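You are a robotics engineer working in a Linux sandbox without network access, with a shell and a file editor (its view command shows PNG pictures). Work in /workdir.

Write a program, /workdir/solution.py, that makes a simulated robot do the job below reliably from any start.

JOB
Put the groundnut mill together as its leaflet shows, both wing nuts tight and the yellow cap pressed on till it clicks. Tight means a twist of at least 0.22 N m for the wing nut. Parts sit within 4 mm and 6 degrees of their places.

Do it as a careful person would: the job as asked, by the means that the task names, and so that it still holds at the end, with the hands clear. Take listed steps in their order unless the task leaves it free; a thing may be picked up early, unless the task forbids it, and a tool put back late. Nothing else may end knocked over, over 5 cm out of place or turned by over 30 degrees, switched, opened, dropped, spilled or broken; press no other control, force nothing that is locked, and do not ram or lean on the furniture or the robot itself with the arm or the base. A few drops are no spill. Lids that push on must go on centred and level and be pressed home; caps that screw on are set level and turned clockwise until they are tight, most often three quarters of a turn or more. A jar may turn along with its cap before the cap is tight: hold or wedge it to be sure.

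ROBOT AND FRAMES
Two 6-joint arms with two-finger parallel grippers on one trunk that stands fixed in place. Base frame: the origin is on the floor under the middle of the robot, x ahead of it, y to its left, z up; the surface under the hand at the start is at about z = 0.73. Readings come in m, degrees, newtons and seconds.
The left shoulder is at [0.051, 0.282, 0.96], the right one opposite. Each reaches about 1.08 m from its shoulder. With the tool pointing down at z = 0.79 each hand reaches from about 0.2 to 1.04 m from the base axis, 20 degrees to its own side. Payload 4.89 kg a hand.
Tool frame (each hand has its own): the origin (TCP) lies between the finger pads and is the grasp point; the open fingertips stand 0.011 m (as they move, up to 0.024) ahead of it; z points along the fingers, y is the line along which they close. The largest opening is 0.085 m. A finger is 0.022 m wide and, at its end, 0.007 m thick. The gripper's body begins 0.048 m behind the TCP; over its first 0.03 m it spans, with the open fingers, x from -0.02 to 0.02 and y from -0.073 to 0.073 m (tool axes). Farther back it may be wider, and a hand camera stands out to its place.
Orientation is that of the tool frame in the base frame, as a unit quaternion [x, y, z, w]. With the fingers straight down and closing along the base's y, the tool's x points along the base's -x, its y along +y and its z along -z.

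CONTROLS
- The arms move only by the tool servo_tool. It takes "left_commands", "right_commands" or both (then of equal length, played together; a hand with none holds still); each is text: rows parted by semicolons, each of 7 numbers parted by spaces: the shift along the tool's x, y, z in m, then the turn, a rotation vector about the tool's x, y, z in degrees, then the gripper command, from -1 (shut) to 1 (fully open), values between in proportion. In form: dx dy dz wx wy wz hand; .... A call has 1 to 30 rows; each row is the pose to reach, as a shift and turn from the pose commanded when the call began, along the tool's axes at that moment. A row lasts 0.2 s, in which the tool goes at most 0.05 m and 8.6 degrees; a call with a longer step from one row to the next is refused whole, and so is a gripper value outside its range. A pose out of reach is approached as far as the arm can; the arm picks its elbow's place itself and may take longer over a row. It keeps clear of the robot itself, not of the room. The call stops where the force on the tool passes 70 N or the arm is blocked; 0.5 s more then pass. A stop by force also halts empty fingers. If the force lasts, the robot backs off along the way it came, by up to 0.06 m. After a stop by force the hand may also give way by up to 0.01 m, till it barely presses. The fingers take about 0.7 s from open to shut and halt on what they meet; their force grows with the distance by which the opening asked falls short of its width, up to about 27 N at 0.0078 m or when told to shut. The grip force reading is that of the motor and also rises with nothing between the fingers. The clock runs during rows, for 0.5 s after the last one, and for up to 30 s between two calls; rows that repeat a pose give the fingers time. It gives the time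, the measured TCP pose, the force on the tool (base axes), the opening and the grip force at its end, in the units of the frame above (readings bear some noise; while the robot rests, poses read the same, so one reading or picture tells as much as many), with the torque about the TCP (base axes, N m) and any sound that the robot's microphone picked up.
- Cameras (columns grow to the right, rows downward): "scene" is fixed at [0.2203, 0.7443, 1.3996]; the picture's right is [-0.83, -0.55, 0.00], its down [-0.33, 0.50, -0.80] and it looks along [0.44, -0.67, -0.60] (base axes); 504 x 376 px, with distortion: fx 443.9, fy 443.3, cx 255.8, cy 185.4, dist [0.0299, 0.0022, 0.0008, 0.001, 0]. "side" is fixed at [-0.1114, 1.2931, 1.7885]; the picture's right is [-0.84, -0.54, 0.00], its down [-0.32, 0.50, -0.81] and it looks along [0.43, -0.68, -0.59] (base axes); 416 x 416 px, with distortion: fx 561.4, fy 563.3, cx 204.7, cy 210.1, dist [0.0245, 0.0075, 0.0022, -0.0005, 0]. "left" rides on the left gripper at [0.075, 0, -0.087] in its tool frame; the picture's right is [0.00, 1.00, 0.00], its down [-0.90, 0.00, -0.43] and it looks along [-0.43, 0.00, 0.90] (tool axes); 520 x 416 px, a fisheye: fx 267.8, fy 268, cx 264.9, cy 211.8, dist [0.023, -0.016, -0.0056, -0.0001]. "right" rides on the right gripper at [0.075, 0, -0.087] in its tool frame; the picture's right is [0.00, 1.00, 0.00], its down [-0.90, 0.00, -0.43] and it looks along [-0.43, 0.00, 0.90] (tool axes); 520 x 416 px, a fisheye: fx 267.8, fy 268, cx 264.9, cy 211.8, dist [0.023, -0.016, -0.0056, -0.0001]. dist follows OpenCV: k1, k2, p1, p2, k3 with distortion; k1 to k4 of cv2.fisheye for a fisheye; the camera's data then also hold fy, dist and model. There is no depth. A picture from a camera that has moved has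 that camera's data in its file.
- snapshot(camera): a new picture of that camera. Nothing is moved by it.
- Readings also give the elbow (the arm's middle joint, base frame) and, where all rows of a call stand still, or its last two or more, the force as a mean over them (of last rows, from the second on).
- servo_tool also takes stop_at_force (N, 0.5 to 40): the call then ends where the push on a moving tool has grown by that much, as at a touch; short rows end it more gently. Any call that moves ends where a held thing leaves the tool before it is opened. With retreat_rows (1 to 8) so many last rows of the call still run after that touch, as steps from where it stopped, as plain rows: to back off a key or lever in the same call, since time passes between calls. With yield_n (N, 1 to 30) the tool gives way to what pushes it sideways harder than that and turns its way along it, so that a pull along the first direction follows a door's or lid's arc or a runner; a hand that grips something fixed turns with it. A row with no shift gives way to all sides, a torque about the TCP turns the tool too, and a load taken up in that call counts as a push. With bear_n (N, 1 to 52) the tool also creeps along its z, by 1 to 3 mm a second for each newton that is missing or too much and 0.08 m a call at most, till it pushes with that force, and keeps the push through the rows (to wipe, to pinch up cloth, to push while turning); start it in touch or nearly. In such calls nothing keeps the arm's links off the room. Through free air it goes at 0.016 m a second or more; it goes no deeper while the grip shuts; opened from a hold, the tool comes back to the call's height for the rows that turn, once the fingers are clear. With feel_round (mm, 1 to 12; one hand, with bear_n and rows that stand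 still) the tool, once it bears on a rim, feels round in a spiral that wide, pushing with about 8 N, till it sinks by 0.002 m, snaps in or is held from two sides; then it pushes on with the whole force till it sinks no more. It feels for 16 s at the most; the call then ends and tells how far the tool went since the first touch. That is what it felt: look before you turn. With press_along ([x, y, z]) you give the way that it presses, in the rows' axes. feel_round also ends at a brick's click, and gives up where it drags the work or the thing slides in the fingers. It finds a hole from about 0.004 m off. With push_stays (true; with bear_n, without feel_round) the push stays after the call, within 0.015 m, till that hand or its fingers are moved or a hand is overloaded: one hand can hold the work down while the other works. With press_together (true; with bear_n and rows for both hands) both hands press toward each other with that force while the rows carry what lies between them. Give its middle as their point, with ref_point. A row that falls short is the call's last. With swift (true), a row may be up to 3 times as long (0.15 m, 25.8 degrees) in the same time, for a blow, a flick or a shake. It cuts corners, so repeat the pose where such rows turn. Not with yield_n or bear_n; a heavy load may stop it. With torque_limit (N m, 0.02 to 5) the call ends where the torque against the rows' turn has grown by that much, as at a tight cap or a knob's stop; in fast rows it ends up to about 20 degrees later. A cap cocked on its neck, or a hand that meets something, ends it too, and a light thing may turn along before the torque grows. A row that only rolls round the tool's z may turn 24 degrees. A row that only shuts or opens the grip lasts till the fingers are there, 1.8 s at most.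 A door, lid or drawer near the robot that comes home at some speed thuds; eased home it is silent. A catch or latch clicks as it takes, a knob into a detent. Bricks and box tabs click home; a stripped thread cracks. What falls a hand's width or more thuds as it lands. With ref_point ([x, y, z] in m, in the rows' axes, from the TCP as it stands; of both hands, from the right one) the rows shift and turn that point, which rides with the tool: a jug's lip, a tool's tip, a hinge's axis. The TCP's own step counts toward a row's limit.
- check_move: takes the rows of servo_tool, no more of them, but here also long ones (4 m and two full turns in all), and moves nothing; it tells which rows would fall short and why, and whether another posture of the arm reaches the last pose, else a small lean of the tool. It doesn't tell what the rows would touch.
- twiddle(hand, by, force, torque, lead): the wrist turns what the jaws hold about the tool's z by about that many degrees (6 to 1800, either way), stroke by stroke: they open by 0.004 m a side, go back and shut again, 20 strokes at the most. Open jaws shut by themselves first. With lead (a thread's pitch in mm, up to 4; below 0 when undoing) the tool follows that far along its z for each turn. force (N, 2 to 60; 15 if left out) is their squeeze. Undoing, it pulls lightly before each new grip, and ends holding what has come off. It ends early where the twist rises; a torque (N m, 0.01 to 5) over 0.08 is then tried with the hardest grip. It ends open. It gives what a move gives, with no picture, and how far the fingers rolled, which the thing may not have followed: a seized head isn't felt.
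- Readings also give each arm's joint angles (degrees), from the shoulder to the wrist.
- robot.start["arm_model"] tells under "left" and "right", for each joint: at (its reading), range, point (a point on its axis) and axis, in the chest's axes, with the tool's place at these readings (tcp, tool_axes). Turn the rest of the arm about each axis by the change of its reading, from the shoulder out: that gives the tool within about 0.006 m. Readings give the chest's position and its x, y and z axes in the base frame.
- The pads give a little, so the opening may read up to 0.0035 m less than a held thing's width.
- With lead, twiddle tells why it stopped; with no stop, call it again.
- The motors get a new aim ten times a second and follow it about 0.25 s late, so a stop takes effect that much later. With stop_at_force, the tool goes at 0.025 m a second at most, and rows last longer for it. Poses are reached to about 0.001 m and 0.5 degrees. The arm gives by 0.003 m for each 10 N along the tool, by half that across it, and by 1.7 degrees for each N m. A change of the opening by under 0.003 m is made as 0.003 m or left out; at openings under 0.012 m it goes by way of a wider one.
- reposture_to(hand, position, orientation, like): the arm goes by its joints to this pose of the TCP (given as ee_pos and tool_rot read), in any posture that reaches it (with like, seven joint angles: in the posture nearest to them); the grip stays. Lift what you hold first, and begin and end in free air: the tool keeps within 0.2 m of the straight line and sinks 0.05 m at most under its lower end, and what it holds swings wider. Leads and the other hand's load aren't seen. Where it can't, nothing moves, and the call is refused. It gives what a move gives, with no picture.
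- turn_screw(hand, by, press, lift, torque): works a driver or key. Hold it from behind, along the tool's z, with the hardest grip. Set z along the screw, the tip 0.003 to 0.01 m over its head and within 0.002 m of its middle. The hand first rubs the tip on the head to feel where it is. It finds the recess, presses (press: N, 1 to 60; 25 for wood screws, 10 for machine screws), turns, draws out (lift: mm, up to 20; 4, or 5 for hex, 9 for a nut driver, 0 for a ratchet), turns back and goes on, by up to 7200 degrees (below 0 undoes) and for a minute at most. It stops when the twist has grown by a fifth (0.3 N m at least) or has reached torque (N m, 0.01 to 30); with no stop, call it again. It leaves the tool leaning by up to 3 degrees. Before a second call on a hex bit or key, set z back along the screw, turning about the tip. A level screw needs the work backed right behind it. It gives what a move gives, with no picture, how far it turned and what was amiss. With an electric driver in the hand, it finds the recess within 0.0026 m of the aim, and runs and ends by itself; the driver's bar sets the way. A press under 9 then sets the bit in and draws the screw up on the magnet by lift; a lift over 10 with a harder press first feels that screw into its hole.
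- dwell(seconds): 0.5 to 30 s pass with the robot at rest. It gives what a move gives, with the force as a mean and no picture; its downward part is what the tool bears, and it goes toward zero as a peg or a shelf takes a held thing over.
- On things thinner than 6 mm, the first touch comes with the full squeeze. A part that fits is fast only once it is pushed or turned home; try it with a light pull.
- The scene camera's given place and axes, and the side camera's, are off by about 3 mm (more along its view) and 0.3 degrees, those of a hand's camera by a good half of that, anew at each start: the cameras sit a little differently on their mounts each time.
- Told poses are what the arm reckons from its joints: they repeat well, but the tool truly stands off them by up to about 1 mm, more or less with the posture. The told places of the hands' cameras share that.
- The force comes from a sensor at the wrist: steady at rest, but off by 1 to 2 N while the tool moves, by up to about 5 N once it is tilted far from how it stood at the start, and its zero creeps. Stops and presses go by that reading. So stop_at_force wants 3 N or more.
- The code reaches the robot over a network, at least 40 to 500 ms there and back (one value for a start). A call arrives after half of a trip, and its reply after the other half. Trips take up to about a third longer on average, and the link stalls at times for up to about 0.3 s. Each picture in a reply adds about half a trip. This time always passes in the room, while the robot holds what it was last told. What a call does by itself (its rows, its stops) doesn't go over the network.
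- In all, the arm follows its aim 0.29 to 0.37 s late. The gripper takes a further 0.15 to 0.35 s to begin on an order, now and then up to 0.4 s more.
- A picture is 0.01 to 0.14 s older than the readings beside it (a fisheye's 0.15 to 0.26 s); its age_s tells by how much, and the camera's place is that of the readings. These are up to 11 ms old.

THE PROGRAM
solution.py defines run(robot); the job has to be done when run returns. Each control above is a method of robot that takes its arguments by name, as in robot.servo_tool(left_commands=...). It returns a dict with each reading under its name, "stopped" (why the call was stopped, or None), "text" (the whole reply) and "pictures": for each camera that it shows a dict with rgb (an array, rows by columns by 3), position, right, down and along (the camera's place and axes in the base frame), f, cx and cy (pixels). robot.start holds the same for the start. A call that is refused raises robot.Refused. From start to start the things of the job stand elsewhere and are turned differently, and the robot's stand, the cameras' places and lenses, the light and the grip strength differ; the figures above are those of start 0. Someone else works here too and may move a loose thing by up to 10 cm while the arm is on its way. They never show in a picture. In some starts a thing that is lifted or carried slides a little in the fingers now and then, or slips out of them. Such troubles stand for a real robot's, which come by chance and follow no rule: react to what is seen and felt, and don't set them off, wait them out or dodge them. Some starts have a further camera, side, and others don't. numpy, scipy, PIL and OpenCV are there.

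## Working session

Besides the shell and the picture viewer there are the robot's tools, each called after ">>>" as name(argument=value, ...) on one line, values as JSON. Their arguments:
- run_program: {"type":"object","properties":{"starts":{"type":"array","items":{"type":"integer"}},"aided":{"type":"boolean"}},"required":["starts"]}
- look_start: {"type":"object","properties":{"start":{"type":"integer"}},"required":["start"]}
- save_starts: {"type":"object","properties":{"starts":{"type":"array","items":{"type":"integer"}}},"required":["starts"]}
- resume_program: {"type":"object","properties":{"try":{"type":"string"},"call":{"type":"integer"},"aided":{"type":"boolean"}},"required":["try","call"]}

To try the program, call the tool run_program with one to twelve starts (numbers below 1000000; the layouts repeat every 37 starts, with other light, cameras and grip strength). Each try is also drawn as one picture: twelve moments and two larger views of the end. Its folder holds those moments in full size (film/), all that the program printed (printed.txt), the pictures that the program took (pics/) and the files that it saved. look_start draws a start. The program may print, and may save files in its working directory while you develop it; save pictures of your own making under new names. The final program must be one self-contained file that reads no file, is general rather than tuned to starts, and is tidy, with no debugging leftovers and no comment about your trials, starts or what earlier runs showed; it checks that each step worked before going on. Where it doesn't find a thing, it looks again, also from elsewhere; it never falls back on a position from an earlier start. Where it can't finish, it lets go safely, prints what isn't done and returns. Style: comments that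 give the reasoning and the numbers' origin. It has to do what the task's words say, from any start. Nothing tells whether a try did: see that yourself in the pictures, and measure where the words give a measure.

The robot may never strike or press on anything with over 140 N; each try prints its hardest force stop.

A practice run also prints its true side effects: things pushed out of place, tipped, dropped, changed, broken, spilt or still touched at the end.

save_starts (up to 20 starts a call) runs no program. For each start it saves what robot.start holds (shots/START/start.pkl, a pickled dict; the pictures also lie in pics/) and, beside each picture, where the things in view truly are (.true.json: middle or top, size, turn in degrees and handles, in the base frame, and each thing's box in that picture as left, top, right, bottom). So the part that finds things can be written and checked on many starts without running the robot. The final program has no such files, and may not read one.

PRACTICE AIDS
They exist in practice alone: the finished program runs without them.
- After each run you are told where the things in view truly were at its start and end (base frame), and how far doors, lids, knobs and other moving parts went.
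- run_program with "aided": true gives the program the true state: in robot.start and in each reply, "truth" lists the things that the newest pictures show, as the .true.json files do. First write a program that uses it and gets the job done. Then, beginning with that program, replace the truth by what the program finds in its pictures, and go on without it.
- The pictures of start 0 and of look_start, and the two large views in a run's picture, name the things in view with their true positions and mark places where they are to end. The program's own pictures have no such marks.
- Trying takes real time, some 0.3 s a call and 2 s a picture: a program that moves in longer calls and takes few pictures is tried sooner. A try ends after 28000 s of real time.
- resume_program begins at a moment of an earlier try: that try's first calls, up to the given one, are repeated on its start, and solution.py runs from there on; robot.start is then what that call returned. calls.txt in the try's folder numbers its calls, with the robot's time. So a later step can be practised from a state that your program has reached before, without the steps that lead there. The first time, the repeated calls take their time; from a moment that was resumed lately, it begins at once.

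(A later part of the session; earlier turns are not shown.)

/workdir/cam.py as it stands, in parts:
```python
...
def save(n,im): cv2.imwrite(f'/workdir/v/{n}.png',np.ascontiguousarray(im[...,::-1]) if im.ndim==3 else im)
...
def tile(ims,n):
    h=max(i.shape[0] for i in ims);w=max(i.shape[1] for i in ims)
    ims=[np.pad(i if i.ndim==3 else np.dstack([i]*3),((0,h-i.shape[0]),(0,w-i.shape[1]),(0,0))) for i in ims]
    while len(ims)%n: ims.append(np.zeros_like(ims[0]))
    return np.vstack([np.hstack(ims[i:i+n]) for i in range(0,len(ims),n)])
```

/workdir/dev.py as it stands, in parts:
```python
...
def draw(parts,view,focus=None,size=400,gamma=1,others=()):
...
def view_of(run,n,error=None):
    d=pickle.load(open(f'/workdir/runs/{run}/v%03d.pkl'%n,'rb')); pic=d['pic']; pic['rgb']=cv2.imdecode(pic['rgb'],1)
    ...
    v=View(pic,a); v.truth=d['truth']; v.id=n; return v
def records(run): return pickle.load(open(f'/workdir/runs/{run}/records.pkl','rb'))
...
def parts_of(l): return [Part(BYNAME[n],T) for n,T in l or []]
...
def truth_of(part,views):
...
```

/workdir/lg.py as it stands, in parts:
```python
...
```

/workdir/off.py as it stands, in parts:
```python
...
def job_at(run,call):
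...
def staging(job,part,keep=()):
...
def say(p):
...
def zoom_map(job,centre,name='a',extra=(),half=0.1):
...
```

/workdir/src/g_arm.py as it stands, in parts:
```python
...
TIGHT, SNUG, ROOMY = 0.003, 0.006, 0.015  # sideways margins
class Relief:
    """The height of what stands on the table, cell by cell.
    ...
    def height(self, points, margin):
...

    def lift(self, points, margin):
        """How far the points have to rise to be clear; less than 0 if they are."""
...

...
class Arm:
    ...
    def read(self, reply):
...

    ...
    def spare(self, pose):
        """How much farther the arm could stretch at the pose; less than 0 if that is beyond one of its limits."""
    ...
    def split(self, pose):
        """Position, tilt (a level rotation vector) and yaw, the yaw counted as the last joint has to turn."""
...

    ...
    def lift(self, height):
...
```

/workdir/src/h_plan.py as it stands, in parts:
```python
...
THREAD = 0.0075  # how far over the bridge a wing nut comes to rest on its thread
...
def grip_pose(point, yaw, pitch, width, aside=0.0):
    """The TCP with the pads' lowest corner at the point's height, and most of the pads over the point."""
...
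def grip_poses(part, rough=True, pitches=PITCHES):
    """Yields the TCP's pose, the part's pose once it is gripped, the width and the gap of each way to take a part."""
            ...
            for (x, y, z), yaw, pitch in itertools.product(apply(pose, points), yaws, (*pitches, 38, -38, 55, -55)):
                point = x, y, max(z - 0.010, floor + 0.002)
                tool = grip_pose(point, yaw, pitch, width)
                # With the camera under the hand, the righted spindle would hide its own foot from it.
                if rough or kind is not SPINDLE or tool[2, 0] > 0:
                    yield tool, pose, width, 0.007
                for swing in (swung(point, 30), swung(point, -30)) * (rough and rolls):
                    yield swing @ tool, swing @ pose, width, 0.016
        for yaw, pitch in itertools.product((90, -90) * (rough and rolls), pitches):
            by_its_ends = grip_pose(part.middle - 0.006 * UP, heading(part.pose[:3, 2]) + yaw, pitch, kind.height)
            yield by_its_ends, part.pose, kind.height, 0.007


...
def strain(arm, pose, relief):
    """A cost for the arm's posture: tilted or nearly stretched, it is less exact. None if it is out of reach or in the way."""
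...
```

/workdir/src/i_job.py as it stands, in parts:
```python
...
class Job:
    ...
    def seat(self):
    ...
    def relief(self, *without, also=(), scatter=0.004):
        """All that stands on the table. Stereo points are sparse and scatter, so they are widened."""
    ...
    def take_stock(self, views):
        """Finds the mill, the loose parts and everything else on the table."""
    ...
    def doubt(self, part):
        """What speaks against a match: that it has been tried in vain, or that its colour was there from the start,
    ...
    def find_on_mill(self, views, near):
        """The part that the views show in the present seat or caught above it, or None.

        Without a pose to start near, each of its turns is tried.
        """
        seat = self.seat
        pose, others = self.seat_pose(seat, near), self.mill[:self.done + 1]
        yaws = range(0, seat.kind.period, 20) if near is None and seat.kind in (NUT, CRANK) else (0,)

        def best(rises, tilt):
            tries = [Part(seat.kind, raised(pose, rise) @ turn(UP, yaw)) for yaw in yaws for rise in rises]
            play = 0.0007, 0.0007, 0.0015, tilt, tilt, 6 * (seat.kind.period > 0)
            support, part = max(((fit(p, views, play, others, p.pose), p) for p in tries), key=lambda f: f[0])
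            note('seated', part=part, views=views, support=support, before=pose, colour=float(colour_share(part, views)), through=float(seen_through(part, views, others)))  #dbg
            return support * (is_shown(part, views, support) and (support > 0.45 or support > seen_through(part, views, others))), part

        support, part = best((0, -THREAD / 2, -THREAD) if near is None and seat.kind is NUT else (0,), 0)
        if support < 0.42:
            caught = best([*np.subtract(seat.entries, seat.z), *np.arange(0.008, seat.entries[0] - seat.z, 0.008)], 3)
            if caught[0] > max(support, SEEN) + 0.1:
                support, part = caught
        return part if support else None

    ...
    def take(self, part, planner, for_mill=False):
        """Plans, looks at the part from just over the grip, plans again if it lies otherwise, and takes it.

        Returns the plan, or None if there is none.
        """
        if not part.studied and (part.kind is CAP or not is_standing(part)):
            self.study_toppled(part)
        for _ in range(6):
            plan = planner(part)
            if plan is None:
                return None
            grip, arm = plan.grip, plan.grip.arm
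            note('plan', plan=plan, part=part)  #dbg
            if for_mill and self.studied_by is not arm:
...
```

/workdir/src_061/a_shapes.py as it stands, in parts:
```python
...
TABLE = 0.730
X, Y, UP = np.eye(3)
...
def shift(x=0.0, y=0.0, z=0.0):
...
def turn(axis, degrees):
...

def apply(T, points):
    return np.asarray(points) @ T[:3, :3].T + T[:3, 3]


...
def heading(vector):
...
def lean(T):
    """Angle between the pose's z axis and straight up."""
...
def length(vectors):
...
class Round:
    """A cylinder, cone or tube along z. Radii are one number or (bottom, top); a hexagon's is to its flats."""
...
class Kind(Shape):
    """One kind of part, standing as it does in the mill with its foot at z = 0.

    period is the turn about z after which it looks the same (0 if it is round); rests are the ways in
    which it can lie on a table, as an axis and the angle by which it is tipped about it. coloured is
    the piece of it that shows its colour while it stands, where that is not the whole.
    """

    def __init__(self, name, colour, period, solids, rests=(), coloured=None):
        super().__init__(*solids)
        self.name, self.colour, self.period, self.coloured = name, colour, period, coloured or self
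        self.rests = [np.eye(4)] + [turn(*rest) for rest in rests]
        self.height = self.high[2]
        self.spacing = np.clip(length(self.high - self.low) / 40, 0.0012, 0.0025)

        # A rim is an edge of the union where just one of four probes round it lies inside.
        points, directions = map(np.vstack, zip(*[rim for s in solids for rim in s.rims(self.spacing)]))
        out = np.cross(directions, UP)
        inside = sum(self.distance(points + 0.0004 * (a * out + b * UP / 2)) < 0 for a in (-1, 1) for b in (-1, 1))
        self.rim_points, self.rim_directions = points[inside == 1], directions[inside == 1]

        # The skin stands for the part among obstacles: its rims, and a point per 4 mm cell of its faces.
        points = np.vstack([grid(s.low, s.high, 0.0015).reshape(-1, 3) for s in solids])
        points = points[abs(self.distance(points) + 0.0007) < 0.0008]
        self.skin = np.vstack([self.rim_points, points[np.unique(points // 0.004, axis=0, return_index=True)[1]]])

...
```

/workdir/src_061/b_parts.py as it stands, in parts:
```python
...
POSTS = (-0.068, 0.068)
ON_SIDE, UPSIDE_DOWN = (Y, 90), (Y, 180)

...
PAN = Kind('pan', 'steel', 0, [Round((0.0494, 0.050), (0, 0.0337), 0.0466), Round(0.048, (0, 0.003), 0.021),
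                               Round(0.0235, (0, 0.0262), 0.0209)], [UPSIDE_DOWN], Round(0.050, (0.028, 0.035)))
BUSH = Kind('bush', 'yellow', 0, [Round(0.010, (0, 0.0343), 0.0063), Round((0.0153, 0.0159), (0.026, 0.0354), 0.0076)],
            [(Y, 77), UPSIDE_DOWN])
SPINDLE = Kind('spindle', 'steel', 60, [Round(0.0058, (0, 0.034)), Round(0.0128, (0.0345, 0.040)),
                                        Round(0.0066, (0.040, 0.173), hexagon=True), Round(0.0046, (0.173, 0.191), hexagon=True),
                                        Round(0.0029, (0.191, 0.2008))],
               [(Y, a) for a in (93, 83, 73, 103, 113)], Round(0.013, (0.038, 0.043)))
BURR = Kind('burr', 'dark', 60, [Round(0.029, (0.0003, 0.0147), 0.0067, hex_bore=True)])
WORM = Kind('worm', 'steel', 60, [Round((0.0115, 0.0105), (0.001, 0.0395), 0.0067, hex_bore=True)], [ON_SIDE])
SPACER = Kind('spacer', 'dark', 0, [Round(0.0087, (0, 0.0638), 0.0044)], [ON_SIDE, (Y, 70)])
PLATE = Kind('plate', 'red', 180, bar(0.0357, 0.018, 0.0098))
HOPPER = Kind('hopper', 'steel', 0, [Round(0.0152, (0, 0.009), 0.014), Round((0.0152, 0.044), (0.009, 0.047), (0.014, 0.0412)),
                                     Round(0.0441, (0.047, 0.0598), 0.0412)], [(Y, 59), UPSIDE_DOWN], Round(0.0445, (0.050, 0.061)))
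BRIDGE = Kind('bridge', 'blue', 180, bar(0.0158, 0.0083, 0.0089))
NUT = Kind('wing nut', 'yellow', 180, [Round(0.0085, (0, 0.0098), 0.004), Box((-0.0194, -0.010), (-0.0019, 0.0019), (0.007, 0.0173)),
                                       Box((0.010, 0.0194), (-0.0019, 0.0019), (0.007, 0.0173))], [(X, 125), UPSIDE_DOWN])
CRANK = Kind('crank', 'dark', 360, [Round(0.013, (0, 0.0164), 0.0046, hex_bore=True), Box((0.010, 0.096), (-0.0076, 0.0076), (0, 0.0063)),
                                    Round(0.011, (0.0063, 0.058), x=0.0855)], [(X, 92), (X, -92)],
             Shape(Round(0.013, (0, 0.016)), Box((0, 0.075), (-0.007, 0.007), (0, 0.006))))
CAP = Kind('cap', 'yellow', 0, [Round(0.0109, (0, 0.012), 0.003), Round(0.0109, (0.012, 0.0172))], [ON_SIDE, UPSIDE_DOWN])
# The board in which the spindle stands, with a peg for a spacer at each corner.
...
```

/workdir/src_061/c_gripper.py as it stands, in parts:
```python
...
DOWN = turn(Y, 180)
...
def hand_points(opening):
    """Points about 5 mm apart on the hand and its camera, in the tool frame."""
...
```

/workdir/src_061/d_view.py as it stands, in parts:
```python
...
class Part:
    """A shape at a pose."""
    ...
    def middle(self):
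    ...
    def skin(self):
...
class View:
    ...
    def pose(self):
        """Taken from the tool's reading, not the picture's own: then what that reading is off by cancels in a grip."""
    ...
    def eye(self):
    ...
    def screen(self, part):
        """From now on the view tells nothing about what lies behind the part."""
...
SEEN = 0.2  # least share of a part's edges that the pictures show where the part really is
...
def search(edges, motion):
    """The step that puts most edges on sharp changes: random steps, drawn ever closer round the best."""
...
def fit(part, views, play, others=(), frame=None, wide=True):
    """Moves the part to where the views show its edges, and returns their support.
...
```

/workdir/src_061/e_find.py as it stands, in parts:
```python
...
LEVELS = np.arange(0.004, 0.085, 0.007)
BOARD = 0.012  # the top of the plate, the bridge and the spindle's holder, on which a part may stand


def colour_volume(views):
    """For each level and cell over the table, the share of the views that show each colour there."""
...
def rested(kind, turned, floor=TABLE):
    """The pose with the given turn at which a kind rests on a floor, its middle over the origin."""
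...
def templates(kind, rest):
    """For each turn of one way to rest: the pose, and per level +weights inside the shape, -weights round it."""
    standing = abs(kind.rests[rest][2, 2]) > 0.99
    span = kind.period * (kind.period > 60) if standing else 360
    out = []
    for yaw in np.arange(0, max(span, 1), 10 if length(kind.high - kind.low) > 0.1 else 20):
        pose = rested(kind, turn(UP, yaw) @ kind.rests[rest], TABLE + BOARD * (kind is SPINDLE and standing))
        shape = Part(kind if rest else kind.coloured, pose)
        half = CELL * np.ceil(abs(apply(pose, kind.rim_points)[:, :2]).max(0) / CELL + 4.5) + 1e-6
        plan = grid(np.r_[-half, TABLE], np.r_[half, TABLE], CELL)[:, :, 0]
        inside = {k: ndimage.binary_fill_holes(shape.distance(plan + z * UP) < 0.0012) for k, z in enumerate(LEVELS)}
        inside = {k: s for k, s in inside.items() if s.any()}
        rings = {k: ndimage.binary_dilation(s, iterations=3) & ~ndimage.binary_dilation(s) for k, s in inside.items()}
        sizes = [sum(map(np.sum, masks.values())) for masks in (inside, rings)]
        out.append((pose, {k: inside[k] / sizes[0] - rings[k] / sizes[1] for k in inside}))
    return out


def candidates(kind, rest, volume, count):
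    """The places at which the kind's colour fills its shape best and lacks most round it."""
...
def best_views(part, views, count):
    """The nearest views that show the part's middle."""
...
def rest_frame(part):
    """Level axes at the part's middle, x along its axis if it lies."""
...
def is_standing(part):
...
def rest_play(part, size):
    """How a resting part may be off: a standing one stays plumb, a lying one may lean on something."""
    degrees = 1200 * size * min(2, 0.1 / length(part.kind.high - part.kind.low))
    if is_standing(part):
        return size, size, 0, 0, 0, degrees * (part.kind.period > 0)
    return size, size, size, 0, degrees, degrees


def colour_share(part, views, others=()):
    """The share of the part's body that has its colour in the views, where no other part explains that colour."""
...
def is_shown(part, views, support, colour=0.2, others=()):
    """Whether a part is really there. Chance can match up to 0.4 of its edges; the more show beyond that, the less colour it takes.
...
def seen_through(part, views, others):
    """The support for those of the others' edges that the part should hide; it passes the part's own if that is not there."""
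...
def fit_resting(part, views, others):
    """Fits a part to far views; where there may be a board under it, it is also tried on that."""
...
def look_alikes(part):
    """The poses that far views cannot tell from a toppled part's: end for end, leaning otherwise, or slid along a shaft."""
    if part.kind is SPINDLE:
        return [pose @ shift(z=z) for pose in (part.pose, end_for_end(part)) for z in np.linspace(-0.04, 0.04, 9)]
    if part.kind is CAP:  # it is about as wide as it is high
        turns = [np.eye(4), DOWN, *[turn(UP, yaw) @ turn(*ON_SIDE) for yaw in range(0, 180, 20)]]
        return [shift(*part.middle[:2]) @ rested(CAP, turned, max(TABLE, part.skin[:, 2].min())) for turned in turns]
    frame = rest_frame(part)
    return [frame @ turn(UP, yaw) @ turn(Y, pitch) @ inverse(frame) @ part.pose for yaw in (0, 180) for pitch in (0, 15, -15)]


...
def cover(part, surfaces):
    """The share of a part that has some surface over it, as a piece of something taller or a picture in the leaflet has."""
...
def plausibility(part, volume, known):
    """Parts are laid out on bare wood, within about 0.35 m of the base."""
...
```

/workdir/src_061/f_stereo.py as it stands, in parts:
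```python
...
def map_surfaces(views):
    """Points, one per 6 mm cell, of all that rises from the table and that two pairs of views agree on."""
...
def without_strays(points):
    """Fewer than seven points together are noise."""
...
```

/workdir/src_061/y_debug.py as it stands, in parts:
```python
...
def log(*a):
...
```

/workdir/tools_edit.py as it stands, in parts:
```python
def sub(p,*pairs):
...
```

```bash
cd /workdir; python3 lg.py 063 474 275 520 'RETRY|TOPPLED|REFIT|PLAN|SEATED|STEP|LOAD|LOWERED|  bush' | cut -c1-200 | head -40; echo; python3 lg.py 063 474 1500 9000 'RETRY|TOPPLED|cap|STEP' | cut -c1-200 | tail -42
```

```text
 281.0 RETRY why the bush slipped out of the fingers
 281.0 STEP 133 recover 0 bush
 365.1 STEP 185 advance 0 bush
 365.1 PLAN bush [0.794 0.2575 0.7477] left cost 1.2/1.3 tilt 0->0 roll -163->-116 rise 0.000 goal [0.7326 0.2319 0.749]
 393.3 PLAN bush [0.794 0.2575 0.7477] left cost 0.5/0.5 tilt 0->0 roll 2->-26 rise 0.000 goal [0.7325 0.2317 0.749]
 402.2 REFIT bush [0.7916 0.2587 0.7477] sup 0.45 moved [-2.5 1.3 0.] rot [0. 0. 0.] ERR [-13.4 -0.3 -1.3] tilt 45/0.0 [81]
 415.9 LOAD bush [0.7334 0.2316 0.799] sup 0.31 moved [-0.6 -0.1 0.7] rot [0. -0.2 0.] ERR [-10.6 5.6 -2.] tilt 45/0.5 why 0.29 [82]
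 420.1 LOWERED foot 0.0477 through 0.022
 427.5 RETRY why the bush slipped out of the fingers
 427.5 STEP 206 recover 0 bush
 437.4 SEATED bush [0.7325 0.2293 0.7622] sup 0.22 moved [0.1 -2.3 -4.5] rot [0. 0. 0.] ERR [-6.5 2.3 -25.8] tilt 81/0.0 colour 0.656 through 0.1317 [83, 84]
 437.4 SEATED bush [0.7334 0.2326 0.7759] sup 0.23 moved [1. 1. 9.2] rot [-4.5 3.2 0.1] ERR [-5.6 5.6 -12.1] tilt 81/5.5 colour 0.7119 through 0.0938 [83, 84]
 437.4 STEP 211 advance 1 pan
 437.4 PLAN pan [0.806 0.4731 0.7469] left cost 0.0/0.0 tilt 0->0 roll 31->34 rise 0.000 goal [0.7324 0.2316 0.744]
 445.7 REFIT pan [0.8055 0.4732 0.7469] sup 0.59 moved [-0.5 0.1 0.] rot [0. 0. 0.] ERR [-0.5 1.2 -0.1] tilt 0/0.0 [85]
 462.4 LOAD pan [0.7315 0.2302 0.8132] sup 0.49 moved [0.4 0. -0.8] rot [-0. -1.1 -0.] ERR [-0.5 1.2 0.2] tilt 3/1.3 why 0.57 [86]
 466.2 LOWERED foot 0.0559 through 0.017
 484.8 LOWERED foot 0.0492 through 0.017
 497.8 LOWERED foot 0.0507 through 0.017
 516.4 LOWERED foot 0.0477 through 0.017

2089.6 STEP 848 recover 15 cap
2172.8 STEP 900 advance 15 cap
2192.2 TOPPLED cap [0.5748 0.1238 0.7386] sup 0.54 moved [0.2 -0.4 0.] rot [0. 0. 0.] [213, 214]
2192.2 PLAN cap [0.5748 0.1238 0.7386] left cost 0.7/0.8 tilt 0->0 roll 32->33 rise 0.000 goal [0.7321 0.2343 0.946]
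2215.9 PLAN cap [0.5748 0.1238 0.7386] left cost 0.0/0.0 tilt 0->0 roll 47->48 rise 0.000 goal [0.7336 0.2335 0.946]
2225.6 REFIT cap [0.575 0.1257 0.7386] sup 0.68 moved [0.2 1.9 0.] rot [0. 0. 0.] [217]
2242.7 LOAD cap [0.7339 0.2339 0.9691] sup 0.45 moved [-0.3 0. 0.6] rot [-0. -0.6 0.] why 0.47 [218]
2260.3 REFIT cap [0.7326 0.2318 0.9546] sup 0.11 moved [-0.6 -1.6 0.] rot [0. 0. 0.] [219, 220]
2260.3 SEATED cap [0.7326 0.2317 0.955] sup 0.11 moved [-0.6 -1.7 0.4] rot [0. 0. 0.] colour 0.0 through 0.1415 [219, 220]
2260.3 SEATED cap [0.7324 0.2335 0.9607] sup 0.10 moved [-0.8 0.1 6.1] rot [-2.7 -2.4 0.] colour 0.0 through 0.151 [219, 220]
2260.3 RETRY why the cap is not in its seat
2260.3 STEP 932 recover 15 cap
2266.1 SEATED cap [0.7283 0.2337 0.9563] sup 0.15 moved [-1.1 0.1 1.7] rot [0. 0. 0.] colour 0.0 through 0.2106 [221, 222]
2266.1 SEATED cap [0.7288 0.2342 0.961] sup 0.15 moved [-0.5 0.6 6.4] rot [2.6 5.3 -0.] colour 0.0 through 0.218 [221, 222]
2348.8 STEP 988 advance 15 cap
2348.8 RETRY why the cap is not to be seen
2348.8 STEP 988 recover 15 cap
2376.4 SEATED cap [0.7279 0.2333 0.9574] sup 0.11 moved [-1.8 0.6 2.8] rot [0. 0. 0.] colour 0.0 through 0.1811 [247, 248]
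2376.4 SEATED cap [0.7283 0.2334 0.9582] sup 0.14 moved [-1.4 0.7 3.6] rot [-1.8 -4. -0.] colour 0.0 through 0.181 [247, 248]
2456.7 STEP 1047 advance 15 cap
2485.6 TOPPLED cap [0.7887 0.2878 0.7566] sup 0.23 moved [2.2 0.9 -3.2] rot [-2. -2.6 -12.6] [273, 274]
2485.6 PLAN cap [0.7887 0.2878 0.7566] left cost 4.7/16.7 tilt 15->15 roll -144->-133 rise 0.000 goal [0.8024 0.3907 0.7409]
2498.8 REFIT cap [0.7918 0.2894 0.7566] sup 0.15 moved [3. 1.6 0.] rot [0. -0. -0.6] [275]
2498.8 RETRY why the cap is not where it was
2498.8 STEP 1058 recover 15 cap
2582.9 STEP 1110 advance 15 cap
2582.9 RETRY why the cap is not to be seen
2582.9 STEP 1110 recover 15 cap
2611.2 SEATED cap [0.729 0.2342 0.9556] sup 0.16 moved [0.2 0.7 1.] rot [0. 0. -0.] colour 0.0 through 0.1921 [300, 301]
2611.2 SEATED cap [0.7291 0.2343 0.961] sup 0.15 moved [0.3 0.8 6.4] rot [3.5 4.9 0.] colour 0.0 through 0.1946 [300, 301]
2694.4 STEP 1169 advance 15 cap
2694.4 RETRY why the cap is not to be seen
2694.4 STEP 1169 recover 15 cap
2721.5 SEATED cap [0.7276 0.2329 0.9562] sup 0.11 moved [-1.3 0.4 1.6] rot [0. 0. -0.] colour 0.0 through 0.1601 [326, 327]
2721.5 SEATED cap [0.7278 0.2345 0.9624] sup 0.15 moved [-1.1 2. 7.8] rot [-3.4 -0.9 -0.] colour 0.0 through 0.1773 [326, 327]
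2802.9 STEP 1228 advance 15 cap
2802.9 RETRY why the cap is not to be seen
2802.9 STEP 1228 recover 15 cap
2829.5 SEATED cap [0.7292 0.2277 0.9575] sup 0.13 moved [-0.7 -1.1 2.9] rot [0. 0. 0.] colour 0.0 through 0.247 [352, 353]
2829.5 SEATED cap [0.7305 0.2285 0.9606] sup 0.12 moved [0.5 -0.3 6.] rot [0.1 2.3 0.] colour 0.0 through 0.2532 [352, 353]
2909.8 STEP 1287 advance 15 cap
2909.8 RETRY why the cap is not to be seen
```

```bash
cd /workdir; cp -r src src_063; cat > e1.py <<'E'
from tools_edit import sub
sub('a_shapes.py',
 ("""    period is the turn about z after which it looks the same (0 if it is round); rests are the ways in
    which it can lie on a table, as an axis and the angle by which it is tipped about it. coloured is
    the piece of it that shows its colour while it stands, where that is not the whole.
""","""    period is the turn about z after which it looks the same (0 if it is round); rests are the turns at
    which it can lie on the table or lean on something. coloured is the piece of it that shows its colour
    while it stands, where that is not the whole.
"""),
 ("self.rests = [np.eye(4)] + [turn(*rest) for rest in rests]","self.rests = [np.eye(4), *rests]"))
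sub('b_parts.py',
 ("ON_SIDE, UPSIDE_DOWN = (Y, 90), (Y, 180)","ON_SIDE, DOWN = turn(Y, 90), turn(Y, 180)"),
 ("Round(0.0235, (0, 0.0262), 0.0209)], [UPSIDE_DOWN]","Round(0.0235, (0, 0.0262), 0.0209)], [DOWN]"),
 ("[(Y, 77), UPSIDE_DOWN])","[turn(Y, 77), turn(Y, 45), DOWN])"),
 ("[(Y, a) for a in (93, 83, 73, 103, 113)]","[turn(Y, a) for a in (93, 83, 73, 103, 113)]"),
 ("[ON_SIDE, (Y, 70)]","[ON_SIDE, turn(Y, 70)]"),
 ("[(Y, 59), UPSIDE_DOWN]","[turn(Y, 59), DOWN]"),
 ("[(X, 125), UPSIDE_DOWN]","[turn(X, 125), DOWN]"),
 ("x=0.0855)], [(X, 92), (X, -92)],","x=0.0855)],\n             [turn(Y, pitch) @ turn(X, side) for pitch in (0, 25, -20) for side in (92, -92)],"),
 ("[ON_SIDE, UPSIDE_DOWN]","[ON_SIDE, DOWN]"))
sub('e_find.py',
 ("    return size, size, size, 0, degrees, degrees","    return size, size, size, degrees * (part.kind is CRANK), degrees, degrees"),
 ("""    if part.kind is CAP:  # it is about as wide as it is high
        turns = [np.eye(4), DOWN, *[turn(UP, yaw) @ turn(*ON_SIDE) for yaw in range(0, 180, 20)]]
        return [shift(*part.middle[:2]) @ rested(CAP, turned, max(TABLE, part.skin[:, 2].min())) for turned in turns]
""","""    if part.kind in SQUAT:
        turns = [np.eye(4), DOWN, *[turn(UP, yaw) @ turn(Y, tilt) for tilt, span in SQUAT[part.kind] for yaw in range(0, span, 20)]]
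        return [shift(*part.middle[:2]) @ rested(part.kind, turned, max(TABLE, part.skin[:, 2].min())) for turned in turns]
"""),
 ("""part may stand
""","""part may stand
# From afar, parts as wide as they are high look alike however they rest: at these tilts, over these spans of yaw.
SQUAT = {CAP: [(90, 180)], BUSH: [(45, 360), (77, 360), (135, 360)]}
"""))
sub('i_job.py',
 ("(part.kind is CAP or not is_standing(part))","(part.kind in SQUAT or not is_standing(part))"))
E
python3 e1.py; grep -n "DOWN =" src/*.py; sed -n 1,77p src/c_gripper.py | head -20; cat src/f_stereo.py | head -5
```

```text
src/b_parts.py:7:ON_SIDE, DOWN = turn(Y, 90), turn(Y, 180)
src/c_gripper.py:10:DOWN = turn(Y, 180)


# ---------------------------------------------------------------------------------------- gripper

OPEN = 0.085
PALM = 0.048  # from the TCP back to the gripper's body
PAD = 0.011  # half a finger's width
CAMERA = Box((-0.056, 0.098), (-0.017, 0.017), (-0.116, -0.08))  # with its bracket
SIGHT = np.linspace((0.075, 0, -0.087), (0, 0, 0.01), 40)  # from the lens to the fingertips
DOWN = turn(Y, 180)


def fingertip(opening):
    """How far the tips stand ahead of the TCP: they swing on 57.5 mm links, from 11 mm open to 24 mm shut."""
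    return np.sqrt(0.0575 ** 2 - (opening / 2 - 0.0057) ** 2) - 0.0333


class Link:
    """A finger link: a flat bar with round ends between two (y, z) points."""



def stereo_points(near, far):
    """Points on the surfaces that two views show, the second taken a little further along x.
```

```bash
cd /workdir; cat > e1.py <<'E'
from tools_edit import sub
sub('c_gripper.py',("DOWN = turn(Y, 180)\n",""))
sub('b_parts.py',("ON_SIDE, DOWN = turn(Y, 90), turn(Y, 180)\n",""))
sub('a_shapes.py',("""def apply(T, points):""","""ON_SIDE, DOWN = turn(Y, 90), turn(Y, 180)


def apply(T, points):"""))
E
python3 e1.py; cat > t_s.py <<'E'
"""re-run a later survey offline: t_s.py RUN CALL SURVEY_INDEX"""
from off import *
run,call,idx=sys.argv[1],int(sys.argv[2]),int(sys.argv[3])
job=job_at(run,call); sv=[r for r in records(run) if r['tag']=='survey']
first=[r for r in records(run) if r['tag']=='found'][0]
job.first_look=[view_of(run,n) for n in sv[0]['views']][::2],parts_of(first['mill']+first['loose'])
V=[view_of(run,n) for n in sv[idx]['views']]
t=time.time(); before=list(job.loose); job.take_stock(V); print('took',time.time()-t)
for p in job.loose:
    if p not in before:
        tr=truth_of(p,V); print(p.kind.name,p.middle,'lean %.0f'%lean(p.pose),'x',p.pose[:3,0],getattr(p,'score',0),tr and (tr['centre'],tr['tilt']))
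        print('  plan',say(staging(job,p)))
        vs=best_views(p,V[::2],4); save('a',tile([draw([p],v,size=300) for v in vs],4))
E
python3 t_s.py 063_start483 614 2; python3 t_s.py 063_start474 133 1
```

```text
took 50.32004475593567
took 10.375934839248657
bush [0.8392 0.2786 0.7477] lean 0 x [1. 0. 0.] (np.float64(0.6302522200173223), np.float64(0.45125688207679554)) ([0.84, 0.277, 0.748], 0)
  plan left cost 0.0/1.1 tilt 0->0 roll -89->-71 w 0.031 goal [0.63   0.08   0.7477] lean 0
```

```bash
cd /workdir; python3 t_s.py 063_start474 133 2; cat > t_c.py <<'E'
from off import *
run='063_start483'
job=job_at(run,614); sv=[r for r in records(run) if r['tag']=='survey']
first=[r for r in records(run) if r['tag']=='found'][0]
job.first_look=[view_of(run,n) for n in sv[0]['views']][::2],parts_of(first['mill']+first['loose'])
V=[view_of(run,n) for n in sv[2]['views']]
surf=without_strays(map_surfaces(V)); V=V[::2]
for v,p in itertools.product(V,job.mill[1:]): v.screen(p)
vol=colour_volume(V); tc=np.array([0.891,0.209,0.774])
for rest in range(len(CRANK.rests)):
    for k,(m,p) in enumerate(candidates(CRANK,rest,vol,30)):
        if length((p.middle-tc)[:2])<0.04:
            near=best_views(p,V,4); cs=colour_share(p,near); mid=p.middle; s=fit_resting(p,near,[])
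            print(rest,k,'merit %.2f'%m,mid,'cs %.2f'%cs,'sup %.2f'%s,p.middle,p.pose[:3,0],p.pose[:3,2],'cover %.2f'%cover(p,surf),'pl %.2f doubt %.2f'%(plausibility(p,vol,job.mill),job.doubt(p)))
ims=[]
for pitch in (25,32,39):
  for side in (92,-92):
    p=Part(CRANK,turn(UP,-174)@turn(Y,pitch)@turn(X,side)); p.pose=shift(*tc-p.middle)@p.pose
    near=best_views(p,V,4); s=fit(p,near,rest_play(p,0.003),[],rest_frame(p)); print(pitch,side,s,p.middle,p.pose[:3,0],p.pose[:3,2],p.skin[:,2].min(),colour_share(p,near))
    if s>0.3: ims=[draw([p],v,size=300) for v in near]
save('a',tile(ims,4))
E
python3 t_c.py
```

```text
took 10.636259078979492
bush [0.8058 0.2603 0.7457] lean 48 x [-0.6645 -0.0688 -0.7441] (np.float64(0.5482005848626244), np.float64(0.4550943421612461)) ([0.805, 0.259, 0.749], 45)
  plan left cost 0.8/5.1 tilt 0->48 roll 9->-40 w 0.031 goal [0.63   0.08   0.7477] lean 0
0 7 merit 0.23 [0.9005 0.2065 0.759 ] cs 0.28 sup 0.10 [0.902  0.2046 0.759 ] [0.7922 0.6103 0.    ] [0. 0. 1.] cover 0.29 pl -0.03 doubt 0.00
0 8 merit 0.23 [0.9125 0.1825 0.759 ] cs 0.51 sup 0.16 [0.9145 0.1825 0.759 ] [0.9962 0.0874 0.    ] [0. 0. 1.] cover 0.50 pl -0.03 doubt 0.00
0 9 merit 0.22 [0.8915 0.1825 0.759 ] cs 0.66 sup 0.19 [0.8978 0.1766 0.759 ] [-0.9986 -0.0533  0.    ] [0. 0. 1.] cover 0.30 pl -0.03 doubt 0.00
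1 14 merit 0.14 [0.8915 0.1975 0.7425] cs 0.22 sup 0.16 [0.8914 0.1968 0.7434] [ 0.8413 -0.5405 -0.0111] [-0.5369 -0.8331 -0.1328] cover 0.44 pl -0.03 doubt 0.00
2 5 merit 0.18 [0.8915 0.1975 0.7425] cs 0.29 sup 0.14 [0.8918 0.1915 0.7448] [ 0.8725 -0.4863  0.0472] [ 0.4879  0.8724 -0.0303] cover 0.34 pl -0.03 doubt 0.00
2 6 merit 0.17 [0.9185 0.1855 0.7425] cs 0.45 sup 0.28 [0.9189 0.1824 0.7498] [ 0.9618 -0.2723 -0.0267] [ 0.271   0.9616 -0.0432] cover 0.52 pl -0.04 doubt 0.00
2 19 merit 0.14 [0.8555 0.2245 0.7425] cs 0.11 sup 0.08 [0.8564 0.2219 0.7425] [ 0.4869 -0.8735 -0.0048] [ 0.8696  0.4853 -0.0908] cover 0.02 pl -0.01 doubt 0.00
3 5 merit 0.16 [0.8525 0.2185 0.7604] cs 0.10 sup 0.13 [0.859  0.2187 0.7606] [ 0.5805 -0.7095 -0.3996] [-0.7737 -0.6335  0.0009] cover 0.00 pl -0.01 doubt 0.00
3 6 merit 0.15 [0.8945 0.1945 0.7604] cs 0.22 sup 0.15 [0.8905 0.192  0.761 ] [ 0.8129 -0.4125 -0.4111] [-0.4912 -0.8649 -0.1035] cover 0.14 pl -0.03 doubt 0.00
4 5 merit 0.17 [0.8915 0.1735 0.7604] cs 0.18 sup 0.16 [0.897  0.1766 0.7553] [ 0.8638 -0.1476 -0.4818] [ 0.1297  0.989  -0.0704] cover 0.22 pl -0.03 doubt 0.00
4 11 merit 0.16 [0.8555 0.2215 0.7604] cs 0.12 sup 0.09 [0.8572 0.2192 0.7592] [ 0.6034 -0.6728 -0.4281] [ 0.7405  0.6719 -0.0122] cover 0.00 pl -0.01 doubt 0.00
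4 14 merit 0.15 [0.8975 0.2005 0.7604] cs 0.32 sup 0.19 [0.8984 0.1995 0.7619] [ 0.6414 -0.6255 -0.4442] [ 0.6605  0.7448 -0.0951] cover 0.09 pl -0.03 doubt 0.00
5 2 merit 0.24 [0.9245 0.2245 0.7569] cs 0.32 sup 0.30 [0.9313 0.2307 0.7562] [-0.0177 -0.9539  0.2995] [-0.9837 -0.037  -0.176 ] cover 0.88 pl -0.05 doubt 0.00
6 1 merit 0.24 [0.9245 0.2275 0.7569] cs 0.32 sup 0.35 [0.9219 0.2287 0.7541] [ 0.0275 -0.9195  0.3921] [0.9961 0.0579 0.0659] cover 0.23 pl -0.03 doubt 0.00
6 2 merit 0.23 [0.9035 0.2245 0.7569] cs 0.32 sup 0.19 [0.9077 0.2285 0.7614] [ 0.1227 -0.9342  0.335 ] [ 0.9924  0.1143 -0.0447] cover 0.12 pl -0.02 doubt 0.00
6 6 merit 0.22 [0.9095 0.1885 0.7569] cs 0.37 sup 0.28 [0.9075 0.1877 0.7589] [ 0.9217 -0.2049  0.3295] [0.2117 0.9772 0.0155] cover 0.43 pl -0.04 doubt 0.00
25 92 0.3176830364749832 [0.897  0.2094 0.7709] [-0.8825 -0.0863 -0.4624] [-0.065   0.996  -0.0619] 0.7379198452760746 0.53488344
25 -92 0.1855512639000361 [0.8873 0.2084 0.7696] [-0.8657 -0.064  -0.4964] [ 0.0862 -0.996  -0.0219] 0.7362747619860414 0.04748851
32 92 0.3353517182809925 [0.8938 0.2092 0.7712] [-0.8053 -0.089  -0.5862] [-0.0623  0.9959 -0.0656] 0.7326622566602131 0.55537784
32 -92 0.20633004668687743 [0.8956 0.2091 0.7749] [-0.8439 -0.0584 -0.5334] [ 0.085  -0.9961 -0.0254] 0.7398923219083318 0.08414783
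39 92 0.40633579073010845 [0.8899 0.2094 0.7766] [-0.7034 -0.0824 -0.706 ] [-0.0854  0.9959 -0.0311] 0.7338491452146132 0.5749476
39 -92 0.19126281870384762 [0.8929 0.2087 0.7752] [-0.7752 -0.0545 -0.6293] [ 0.0886 -0.9958 -0.0229] 0.7359720523783883 0.07733812
```

```bash
cd /workdir; sed -i 's/for pitch in (0, 25, -20) for side/for pitch in (0, 22, 44, -20) for side/' src/b_parts.py; sed -i 's/shape = Part(kind if rest else kind.coloured, pose)/shape = Part(kind if rest and kind is not CRANK else kind.coloured, pose)/' src/e_find.py; sed -i 's/<0.04:/<0.025:/; s/for pitch in (25,32,39)/for pitch in (44,)/' t_c.py; python3 t_c.py | cut -c1-170
```

```text
0 7 merit 0.23 [0.9005 0.2065 0.759 ] cs 0.28 sup 0.10 [0.902  0.2046 0.759 ] [0.7922 0.6103 0.    ] [0. 0. 1.] cover 0.29 pl -0.03 doubt 0.00
1 0 merit 0.30 [0.8885 0.2065 0.7425] cs 0.50 sup 0.32 [0.8923 0.208  0.7475] [-0.9955 -0.0738  0.0593] [-0.0774  0.9951 -0.0612] cover 0.42 pl -0.02 doubt 0.00
2 2 merit 0.28 [0.9065 0.2065 0.7425] cs 0.42 sup 0.19 [0.9042 0.2024 0.7402] [ 0.9779  0.2065 -0.033 ] [-0.2091  0.97   -0.1237] cover 0.55 pl -0.03 doubt 0.00
2 3 merit 0.27 [0.8885 0.2245 0.7425] cs 0.16 sup 0.12 [0.8901 0.2204 0.7434] [0.8001 0.5994 0.0223] [-0.5991  0.8004 -0.0211] cover 0.48 pl -0.02 doubt 0.00
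3 0 merit 0.41 [0.8795 0.2095 0.7583] cs 0.48 sup 0.25 [0.8794 0.207  0.7566] [-0.9344 -0.0707 -0.3491] [-0.0163  0.9876 -0.1562] cover 0.13 pl -0.02 doubt 0.00
4 9 merit 0.26 [0.9035 0.2275 0.7583] cs 0.27 sup 0.19 [0.901  0.2319 0.7586] [ 0.4457  0.8012 -0.3993] [-0.8789  0.4764 -0.025 ] cover 0.27 pl -0.03 doubt 0.00
5 0 merit 0.47 [0.8915 0.2095 0.7721] cs 0.58 sup 0.41 [0.8898 0.2095 0.7767] [-0.7001 -0.0824 -0.7093] [-0.0873  0.9957 -0.0296] cover 0.00 pl -0.02 doubt 0.00
6 3 merit 0.30 [0.9035 0.2185 0.7721] cs 0.33 sup 0.20 [0.909  0.2206 0.7734] [ 0.1317  0.7596 -0.6369] [-0.9844  0.0248 -0.1739] cover 0.00 pl -0.03 doubt 0.00
7 2 merit 0.28 [0.8975 0.2095 0.7569] cs 0.53 sup 0.32 [0.9054 0.2098 0.7606] [-0.9354 -0.0386  0.3515] [-0.0479  0.9987 -0.018 ] cover 0.38 pl -0.02 doubt 0.00
8 4 merit 0.26 [0.9005 0.2125 0.7569] cs 0.34 sup 0.19 [0.9032 0.2135 0.7635] [0.8282 0.4317 0.3574] [-0.4205  0.9002 -0.113 ] cover 0.36 pl -0.03 doubt 0.00
44 92 0.4061967905856663 [0.8899 0.2094 0.7766] [-0.7    -0.0819 -0.7095] [-0.0859  0.9958 -0.0302] 0.7337951967003795 0.576166
44 -92 0.19777682181718964 [0.894  0.2087 0.772 ] [-0.7182 -0.0539 -0.6937] [ 0.0984 -0.9948 -0.0246] 0.7300315495014 0.09368253
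```

```bash
cd /workdir; cat > t_l.py <<'E'
import glob,re
for f in sorted(glob.glob('runs/0[4-6]*/log.txt')):
    L=open(f).read().split('\n'); n=0; step=None
    for i,l in enumerate(L):
        m=re.search(r'STEP (\d+) (\w+)',l)
        if m: step=m.groups()
        if ' FOUND' in l:
            n+=1
            for l2 in L[i+1:i+22]:
                if 'hemmed' in l2: break
                m=re.match(r'\s+(crank|bush) .*tilt (\d+)/',l2)
                if m and int(m.group(2))>20 and step: print(f.split('/')[1],step[0],n-1,l2.strip()[:110])
E
python3 t_l.py | awk '!s[$1$4]++' | head -40
```

```text
052_start451 70 1 bush [0.9802 0.1895 0.739 ] lean 78 ERR [ 2.2  1.5 -5. ] tilt 79/78.2
063_start474 133 2 bush [0.794  0.2575 0.7477] lean 0 ERR [-11.   -1.5  -1.3] tilt 45/0.0
```

```bash
cd /workdir; grep -lE "^ +crank .*tilt (8|9)[0-9]/" runs/*/log.txt | head; grep -lE "(TOPPLED|REFIT) crank .*tilt (8|9)[0-9]/" runs/*/log.txt | head; cat p_drop.py; python3 t_s.py 063_start483 614 2;  python3 t_s.py 052_start451 70 1
```

```text
INJ = dict(load=None, left=None, seats=set(), rng=None, p=0.3, kinds=None)
real_follow = Arm.follow


def follow_drop(arm, poses, pace, **options):
    job = DBG.get('job')
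    if INJ['rng'] is None:
        INJ['rng'] = np.random.default_rng(int(abs(arm.pose[0, 3] * 1e4 + arm.pose[2, 3] * 1e8)) + SEED)
    if arm.load is not None and arm.load is not INJ['load']:
        INJ['load'], INJ['left'] = arm.load, None
        if job.done not in INJ['seats'] and arm.load.kind is job.seat.kind:
            INJ['seats'].add(job.done)
            if INJ['rng'].random() < CHANCE.get(arm.load.kind.name, 0.0):
                INJ['left'] = INJ['rng'].uniform(0.04, 0.15)
    if arm.load is not None and INJ['left'] is not None and not options:
        rows = [row for a, b in itertools.pairwise([arm.pose, *poses]) for row in arm.line(a, b, pace)][:24]
        way = np.cumsum([length((b - a)[:3, 3]) for a, b in itertools.pairwise([arm.pose, *rows])])
        if way[-1] > INJ['left']:
            k = int(np.argmax(way > INJ['left']))
            rows = (rows + rows[-1:] * 3)[:k + 1]
            rows = rows + rows[-1:] * 3
            wide = min(OPEN, arm.opening + 0.02)
            steps = [inverse(arm.pose) @ r for r in rows]
            text = '; '.join(' '.join('%.5f' % v for v in (*T[:3, 3], *Rotation.from_matrix(T[:3, :3]).as_rotvec(degrees=True), -1 if i < k else 2 * wide / OPEN - 1)) for i, T in enumerate(steps))
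            reply = arm.robot.servo_tool(**{arm.name + '_commands': text})
            arm.read(reply); note_call(arm, steps, {}, reply)
            log('INJECT', arm.load.kind.name, 'foot %.3f' % arm.foot)
            kind, arm.load, arm.asked, INJ['left'] = arm.load.kind, None, wide, None
            raise Retry(f'the {kind.name} slipped out of the fingers')
        INJ['left'] -= way[-1]
    return real_follow(arm, poses, pace, **options)


Arm.follow = follow_drop
SEED = 0
CHANCE = {'spindle': .8, 'worm': .1, 'hopper': .5, 'wing nut': .2, 'crank': .6, 'cap': .8}
took 30.66126251220703
crank [0.8898 0.2095 0.7767] lean 92 x [-0.7001 -0.0824 -0.7093] (np.float64(0.507289333958229), np.float64(0.3272625637481925)) ([0.891, 0.209, 0.774], 91)
  plan none
took 12.44978952407837
bush [0.9802 0.1895 0.739 ] lean 78 x [ 0.1107  0.1715 -0.9789] (np.float64(0.4678867919669629), np.float64(0.32224020479564297)) ([0.978, 0.188, 0.744], 79)
  plan left cost 1.2/15.8 tilt 15->15 roll -28->44 w 0.035 goal [0.81   0.2    0.7434] lean 78
```

```bash
cd /workdir; cat > t_c.py <<'E'
from off import *
run='063_start483'
job=job_at(run,666)
p=Part(CRANK,turn(UP,-174)@turn(Y,45)@turn(X,92)); p.pose=shift(*np.array([0.8898,0.2095,0.7745])-p.middle)@p.pose
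job.loose.append(p)
near_parts=Relief(p.skin).height(job.surfaces,ROOMY)
job.surfaces=without_strays(job.surfaces[(near_parts<TABLE+0.001)|(job.surfaces[:,2]>near_parts+0.03)])
rel=job.relief(p); own=Relief(p.skin)
for pose,pp,w,g in grip_poses(p):
    pts=apply(pose,hand_points(round(w+2*g,3)))
    print('tilt %.0f'%(180-lean(pose)),pose[:3,2],'lift %.3f own %.3f'%(rel.lift(pts,TIGHT),own.lift(pts,TIGHT/2)),['%.3f %s'%(a.spare(pose),strain(a,pose,rel)) for a in job.arms])
print(say(staging(job,p)))
zoom_map(job,p.middle,half=0.1)
E
python3 t_c.py | cut -c1-170
```

```text
tilt 0 [ 0. -0. -1.] lift 0.019 own -0.005 ['0.094 0.0', '-0.102 None']
tilt 15 [ 0.0271 -0.2574 -0.9659] lift 0.022 own -0.005 ['0.115 0.9999999999999981', '-0.140 None']
tilt 15 [-0.0271  0.2574 -0.9659] lift 0.019 own 0.029 ['0.068 0.9999999999999981', '-0.068 None']
tilt 30 [ 0.0523 -0.4973 -0.866 ] lift 0.014 own -0.005 ['0.131 2.0', '-0.180 None']
tilt 30 [-0.0523  0.4973 -0.866 ] lift 0.015 own 0.036 ['0.039 1.999999999999998', '-0.040 None']
tilt 45 [ 0.0739 -0.7032 -0.7071] lift 0.015 own -0.005 ['0.140 None', '-0.221 None']
tilt 45 [-0.0739  0.7032 -0.7071] lift 0.019 own 0.042 ['0.008 None', '-0.021 None']
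tilt 38 [ 0.0644 -0.6123 -0.788 ] lift 0.014 own -0.005 ['0.137 None', '-0.202 None']
tilt 38 [-0.0644  0.6123 -0.788 ] lift 0.014 own 0.039 ['0.023 None', '-0.028 None']
tilt 55 [ 0.0856 -0.8147 -0.5736] lift 0.020 own 0.008 ['0.141 None', '-0.250 None']
tilt 55 [-0.0856  0.8147 -0.5736] lift 0.031 own 0.045 ['-0.000 None', '-0.015 None']
tilt 0 [-0.  0. -1.] lift 0.019 own -0.005 ['0.094 0.0', '-0.102 None']
tilt 15 [-0.0271  0.2574 -0.9659] lift 0.019 own 0.029 ['0.068 0.9999999999999981', '-0.068 None']
tilt 15 [ 0.0271 -0.2574 -0.9659] lift 0.022 own -0.005 ['0.115 0.9999999999999981', '-0.140 None']
tilt 30 [-0.0523  0.4973 -0.866 ] lift 0.015 own 0.036 ['0.039 2.0', '-0.040 None']
tilt 30 [ 0.0523 -0.4973 -0.866 ] lift 0.014 own -0.005 ['0.131 1.999999999999998', '-0.180 None']
tilt 45 [-0.0739  0.7032 -0.7071] lift 0.019 own 0.042 ['0.008 None', '-0.021 None']
tilt 45 [ 0.0739 -0.7032 -0.7071] lift 0.015 own -0.005 ['0.140 None', '-0.221 None']
tilt 38 [-0.0644  0.6123 -0.788 ] lift 0.014 own 0.039 ['0.023 None', '-0.028 None']
tilt 38 [ 0.0644 -0.6123 -0.788 ] lift 0.014 own -0.005 ['0.137 None', '-0.202 None']
tilt 55 [-0.0856  0.8147 -0.5736] lift 0.031 own 0.045 ['-0.000 None', '-0.015 None']
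tilt 55 [ 0.0856 -0.8147 -0.5736] lift 0.020 own -0.005 ['0.141 None', '-0.250 None']
none
```

```bash
cd /workdir; cat > e1.py <<'E'
from tools_edit import sub
sub('h_plan.py',
 ("""        for yaw, pitch in itertools.product((90, -90) * (rough and rolls), pitches):
            by_its_ends = grip_pose(part.middle - 0.006 * UP, heading(part.pose[:3, 2]) + yaw, pitch, kind.height)
            yield by_its_ends, part.pose, kind.height, 0.007
""","""        # The fingers can also close along its axis: on the ends of what rolls, or on the crank's flat arm.
        point, width = (apply(part.pose, (0.045, 0, 0.003)), 0.0063) if kind is CRANK else (part.middle, kind.height)
        for yaw, pitch in itertools.product((90, -90) * (rough and (rolls or kind is CRANK)), pitches):
            yield grip_pose(point - 0.006 * UP, heading(part.pose[:3, 2]) + yaw, pitch, width), part.pose, width, 0.007
"""))
sub('i_job.py',
 ("""            return support * (is_shown(part, views, support) and (support > 0.45 or support > seen_through(part, views, others))), part
""","""            # Weak support counts only for a part that is not sunk into the mill, and not seen through.
            sunk = part.pose[2, 3] < pose[2, 3] - THREAD * (seat.kind is NUT) - 0.0035
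            sure = support > 0.45 or not sunk and support > seen_through(part, views, others)
            return support * (sure and is_shown(part, views, support)), part
"""))
E
python3 e1.py; python3 t_c.py | tail -1; cat > t_d.py <<'E'
import glob,re,collections
D=collections.defaultdict(list)
for f in sorted(glob.glob('runs/0[56]*/log.txt')):
    for l in open(f):
        m=re.search(r'SEATED (.*?) \[.*? sup ([\d.]+) moved \[(.*?)\] rot.*ERR \[(.*?)\]',l)
        if m:
            e=[float(x) for x in m.group(4).split()]; mv=[float(x) for x in m.group(3).split()]
            if max(map(abs,e))<5 and float(m.group(2))<=0.45: D[m.group(1)].append((mv[2],float(m.group(2))))
for k,v in D.items(): print(k,len(v),sorted(v)[:3])
E
python3 t_d.py
```

```text
left cost 3.2/15.2 tilt 0->0 roll 12->54 w 0.006 goal [0.75   0.38   0.7726] lean 91
spindle 63 [(-2.5, 0.44), (-2.4, 0.33), (-2.4, 0.43)]
burr 92 [(-5.3, 0.28), (-5.3, 0.41), (-4.6, 0.33)]
spacer 53 [(-2.3, 0.43), (-2.1, 0.36), (-2.0, 0.42)]
plate 23 [(-3.8, 0.43), (-3.0, 0.42), (-2.9, 0.44)]
wing nut 62 [(-10.4, 0.41), (-9.9, 0.39), (-9.9, 0.41)]
crank 86 [(-2.1, 0.41), (-1.6, 0.39), (-1.5, 0.44)]
bush 4 [(-4.3, 0.45), (-2.1, 0.45), (-1.6, 0.42)]
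bridge 1 [(0.9, 0.45)]
worm 3 [(-2.9, 0.41), (-1.3, 0.44), (1.9, 0.4)]
```

```bash
cd /workdir; cat > e1.py <<'E'
from tools_edit import sub
sub('i_job.py',
 ("""            # Weak support counts only for a part that is not sunk into the mill, and not seen through.
            sunk = part.pose[2, 3] < pose[2, 3] - THREAD * (seat.kind is NUT) - 0.0035
            sure = support > 0.45 or not sunk and support > seen_through(part, views, others)
""","""            sure = support > 0.45 or support > max(least, seen_through(part, views, others))
"""),
 ("""        yaws = range(0, seat.kind.period, 20) if near is None and seat.kind in (NUT, CRANK) else (0,)
""","""        yaws = range(0, seat.kind.period, 20) if near is None and seat.kind in (NUT, CRANK) else (0,)
        least = SEEN if seat.kind.colour == 'dark' or seat.kind is SPINDLE else 0.3  # the brighter parts show over 0.35
"""))
E
python3 e1.py; python3 build.py resume 063_start483 614
```

```text
2458 lines
```

>>> resume_program(try="runs/063_start483", call=614, aided=true)

```text
start 483: the program ran to its end; ended at 1950 s after 200 calls; force stops 0; side effects: none; picture: runs/064_start483/film.png
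truly, at the start (base frame, m): mill base middle [0.699, 0.171, 0.823], turned -87.0 degrees; paste pan middle [0.786, 0.415, 0.747], turned 176.0 degrees; spindle bush middle [0.84, 0.294, 0.748], turned 41.0 degrees; mill spindle middle [0.75, -0.03, 0.843], turned -90.0 degrees; grinding burr middle [0.455, 0.358, 0.737], turned -124.0 degrees; feed worm middle [0.534, 0.394, 0.75], turned -45.0 degrees; post spacer middle [0.557, 0.165, 0.762], turned 7.0 degrees; post spacer middle [0.685, -0.102, 0.762], turned -167.0 degrees; post spacer middle [0.81, 0.102, 0.762], turned 71.0 degrees; post spacer middle [0.864, -0.045, 0.762], turned -118.0 degrees; grinding plate middle [0.579, 0.208, 0.736], turned -90.0 degrees; mill hopper middle [0.633, 0.438, 0.76], turned -86.0 degrees; mill bridge middle [0.494, 0.176, 0.736], turned -93.0 degrees; mill crank middle [0.501, 0.035, 0.759], turned 144.0 degrees; wing nut middle [0.543, -0.038, 0.739], turned 168.0 degrees; wing nut middle [0.594, -0.071, 0.739], turned 88.0 degrees
truly, at the end (base frame, m): mill base middle [0.699, 0.171, 0.823], turned -87.0 degrees; paste pan middle [0.699, 0.17, 0.761], turned 149.0 degrees; spindle bush middle [0.699, 0.171, 0.767], turned 29.0 degrees; mill spindle middle [0.699, 0.171, 0.852], turned -87.0 degrees; grinding burr middle [0.699, 0.171, 0.799], turned -142.0 degrees; feed worm middle [0.699, 0.171, 0.826], turned -82.0 degrees; post spacer middle [0.703, 0.103, 0.776], turned 8.0 degrees; post spacer middle [0.695, 0.239, 0.776], turned -149.0 degrees; post spacer middle [0.702, 0.103, 0.853], turned 74.0 degrees; post spacer middle [0.695, 0.239, 0.853], turned -100.0 degrees; grinding plate middle [0.699, 0.171, 0.814], turned -87.0 degrees; mill hopper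 middle [0.699, 0.171, 0.841], turned -114.0 degrees; mill bridge middle [0.699, 0.171, 0.891], turned -87.0 degrees; mill crank middle [0.701, 0.128, 0.952], turned -87.0 degrees; wing nut middle [0.695, 0.239, 0.906], turned 165.0 degrees; wing nut middle [0.703, 0.103, 0.906], turned 60.0 degrees
The mill is together.
```

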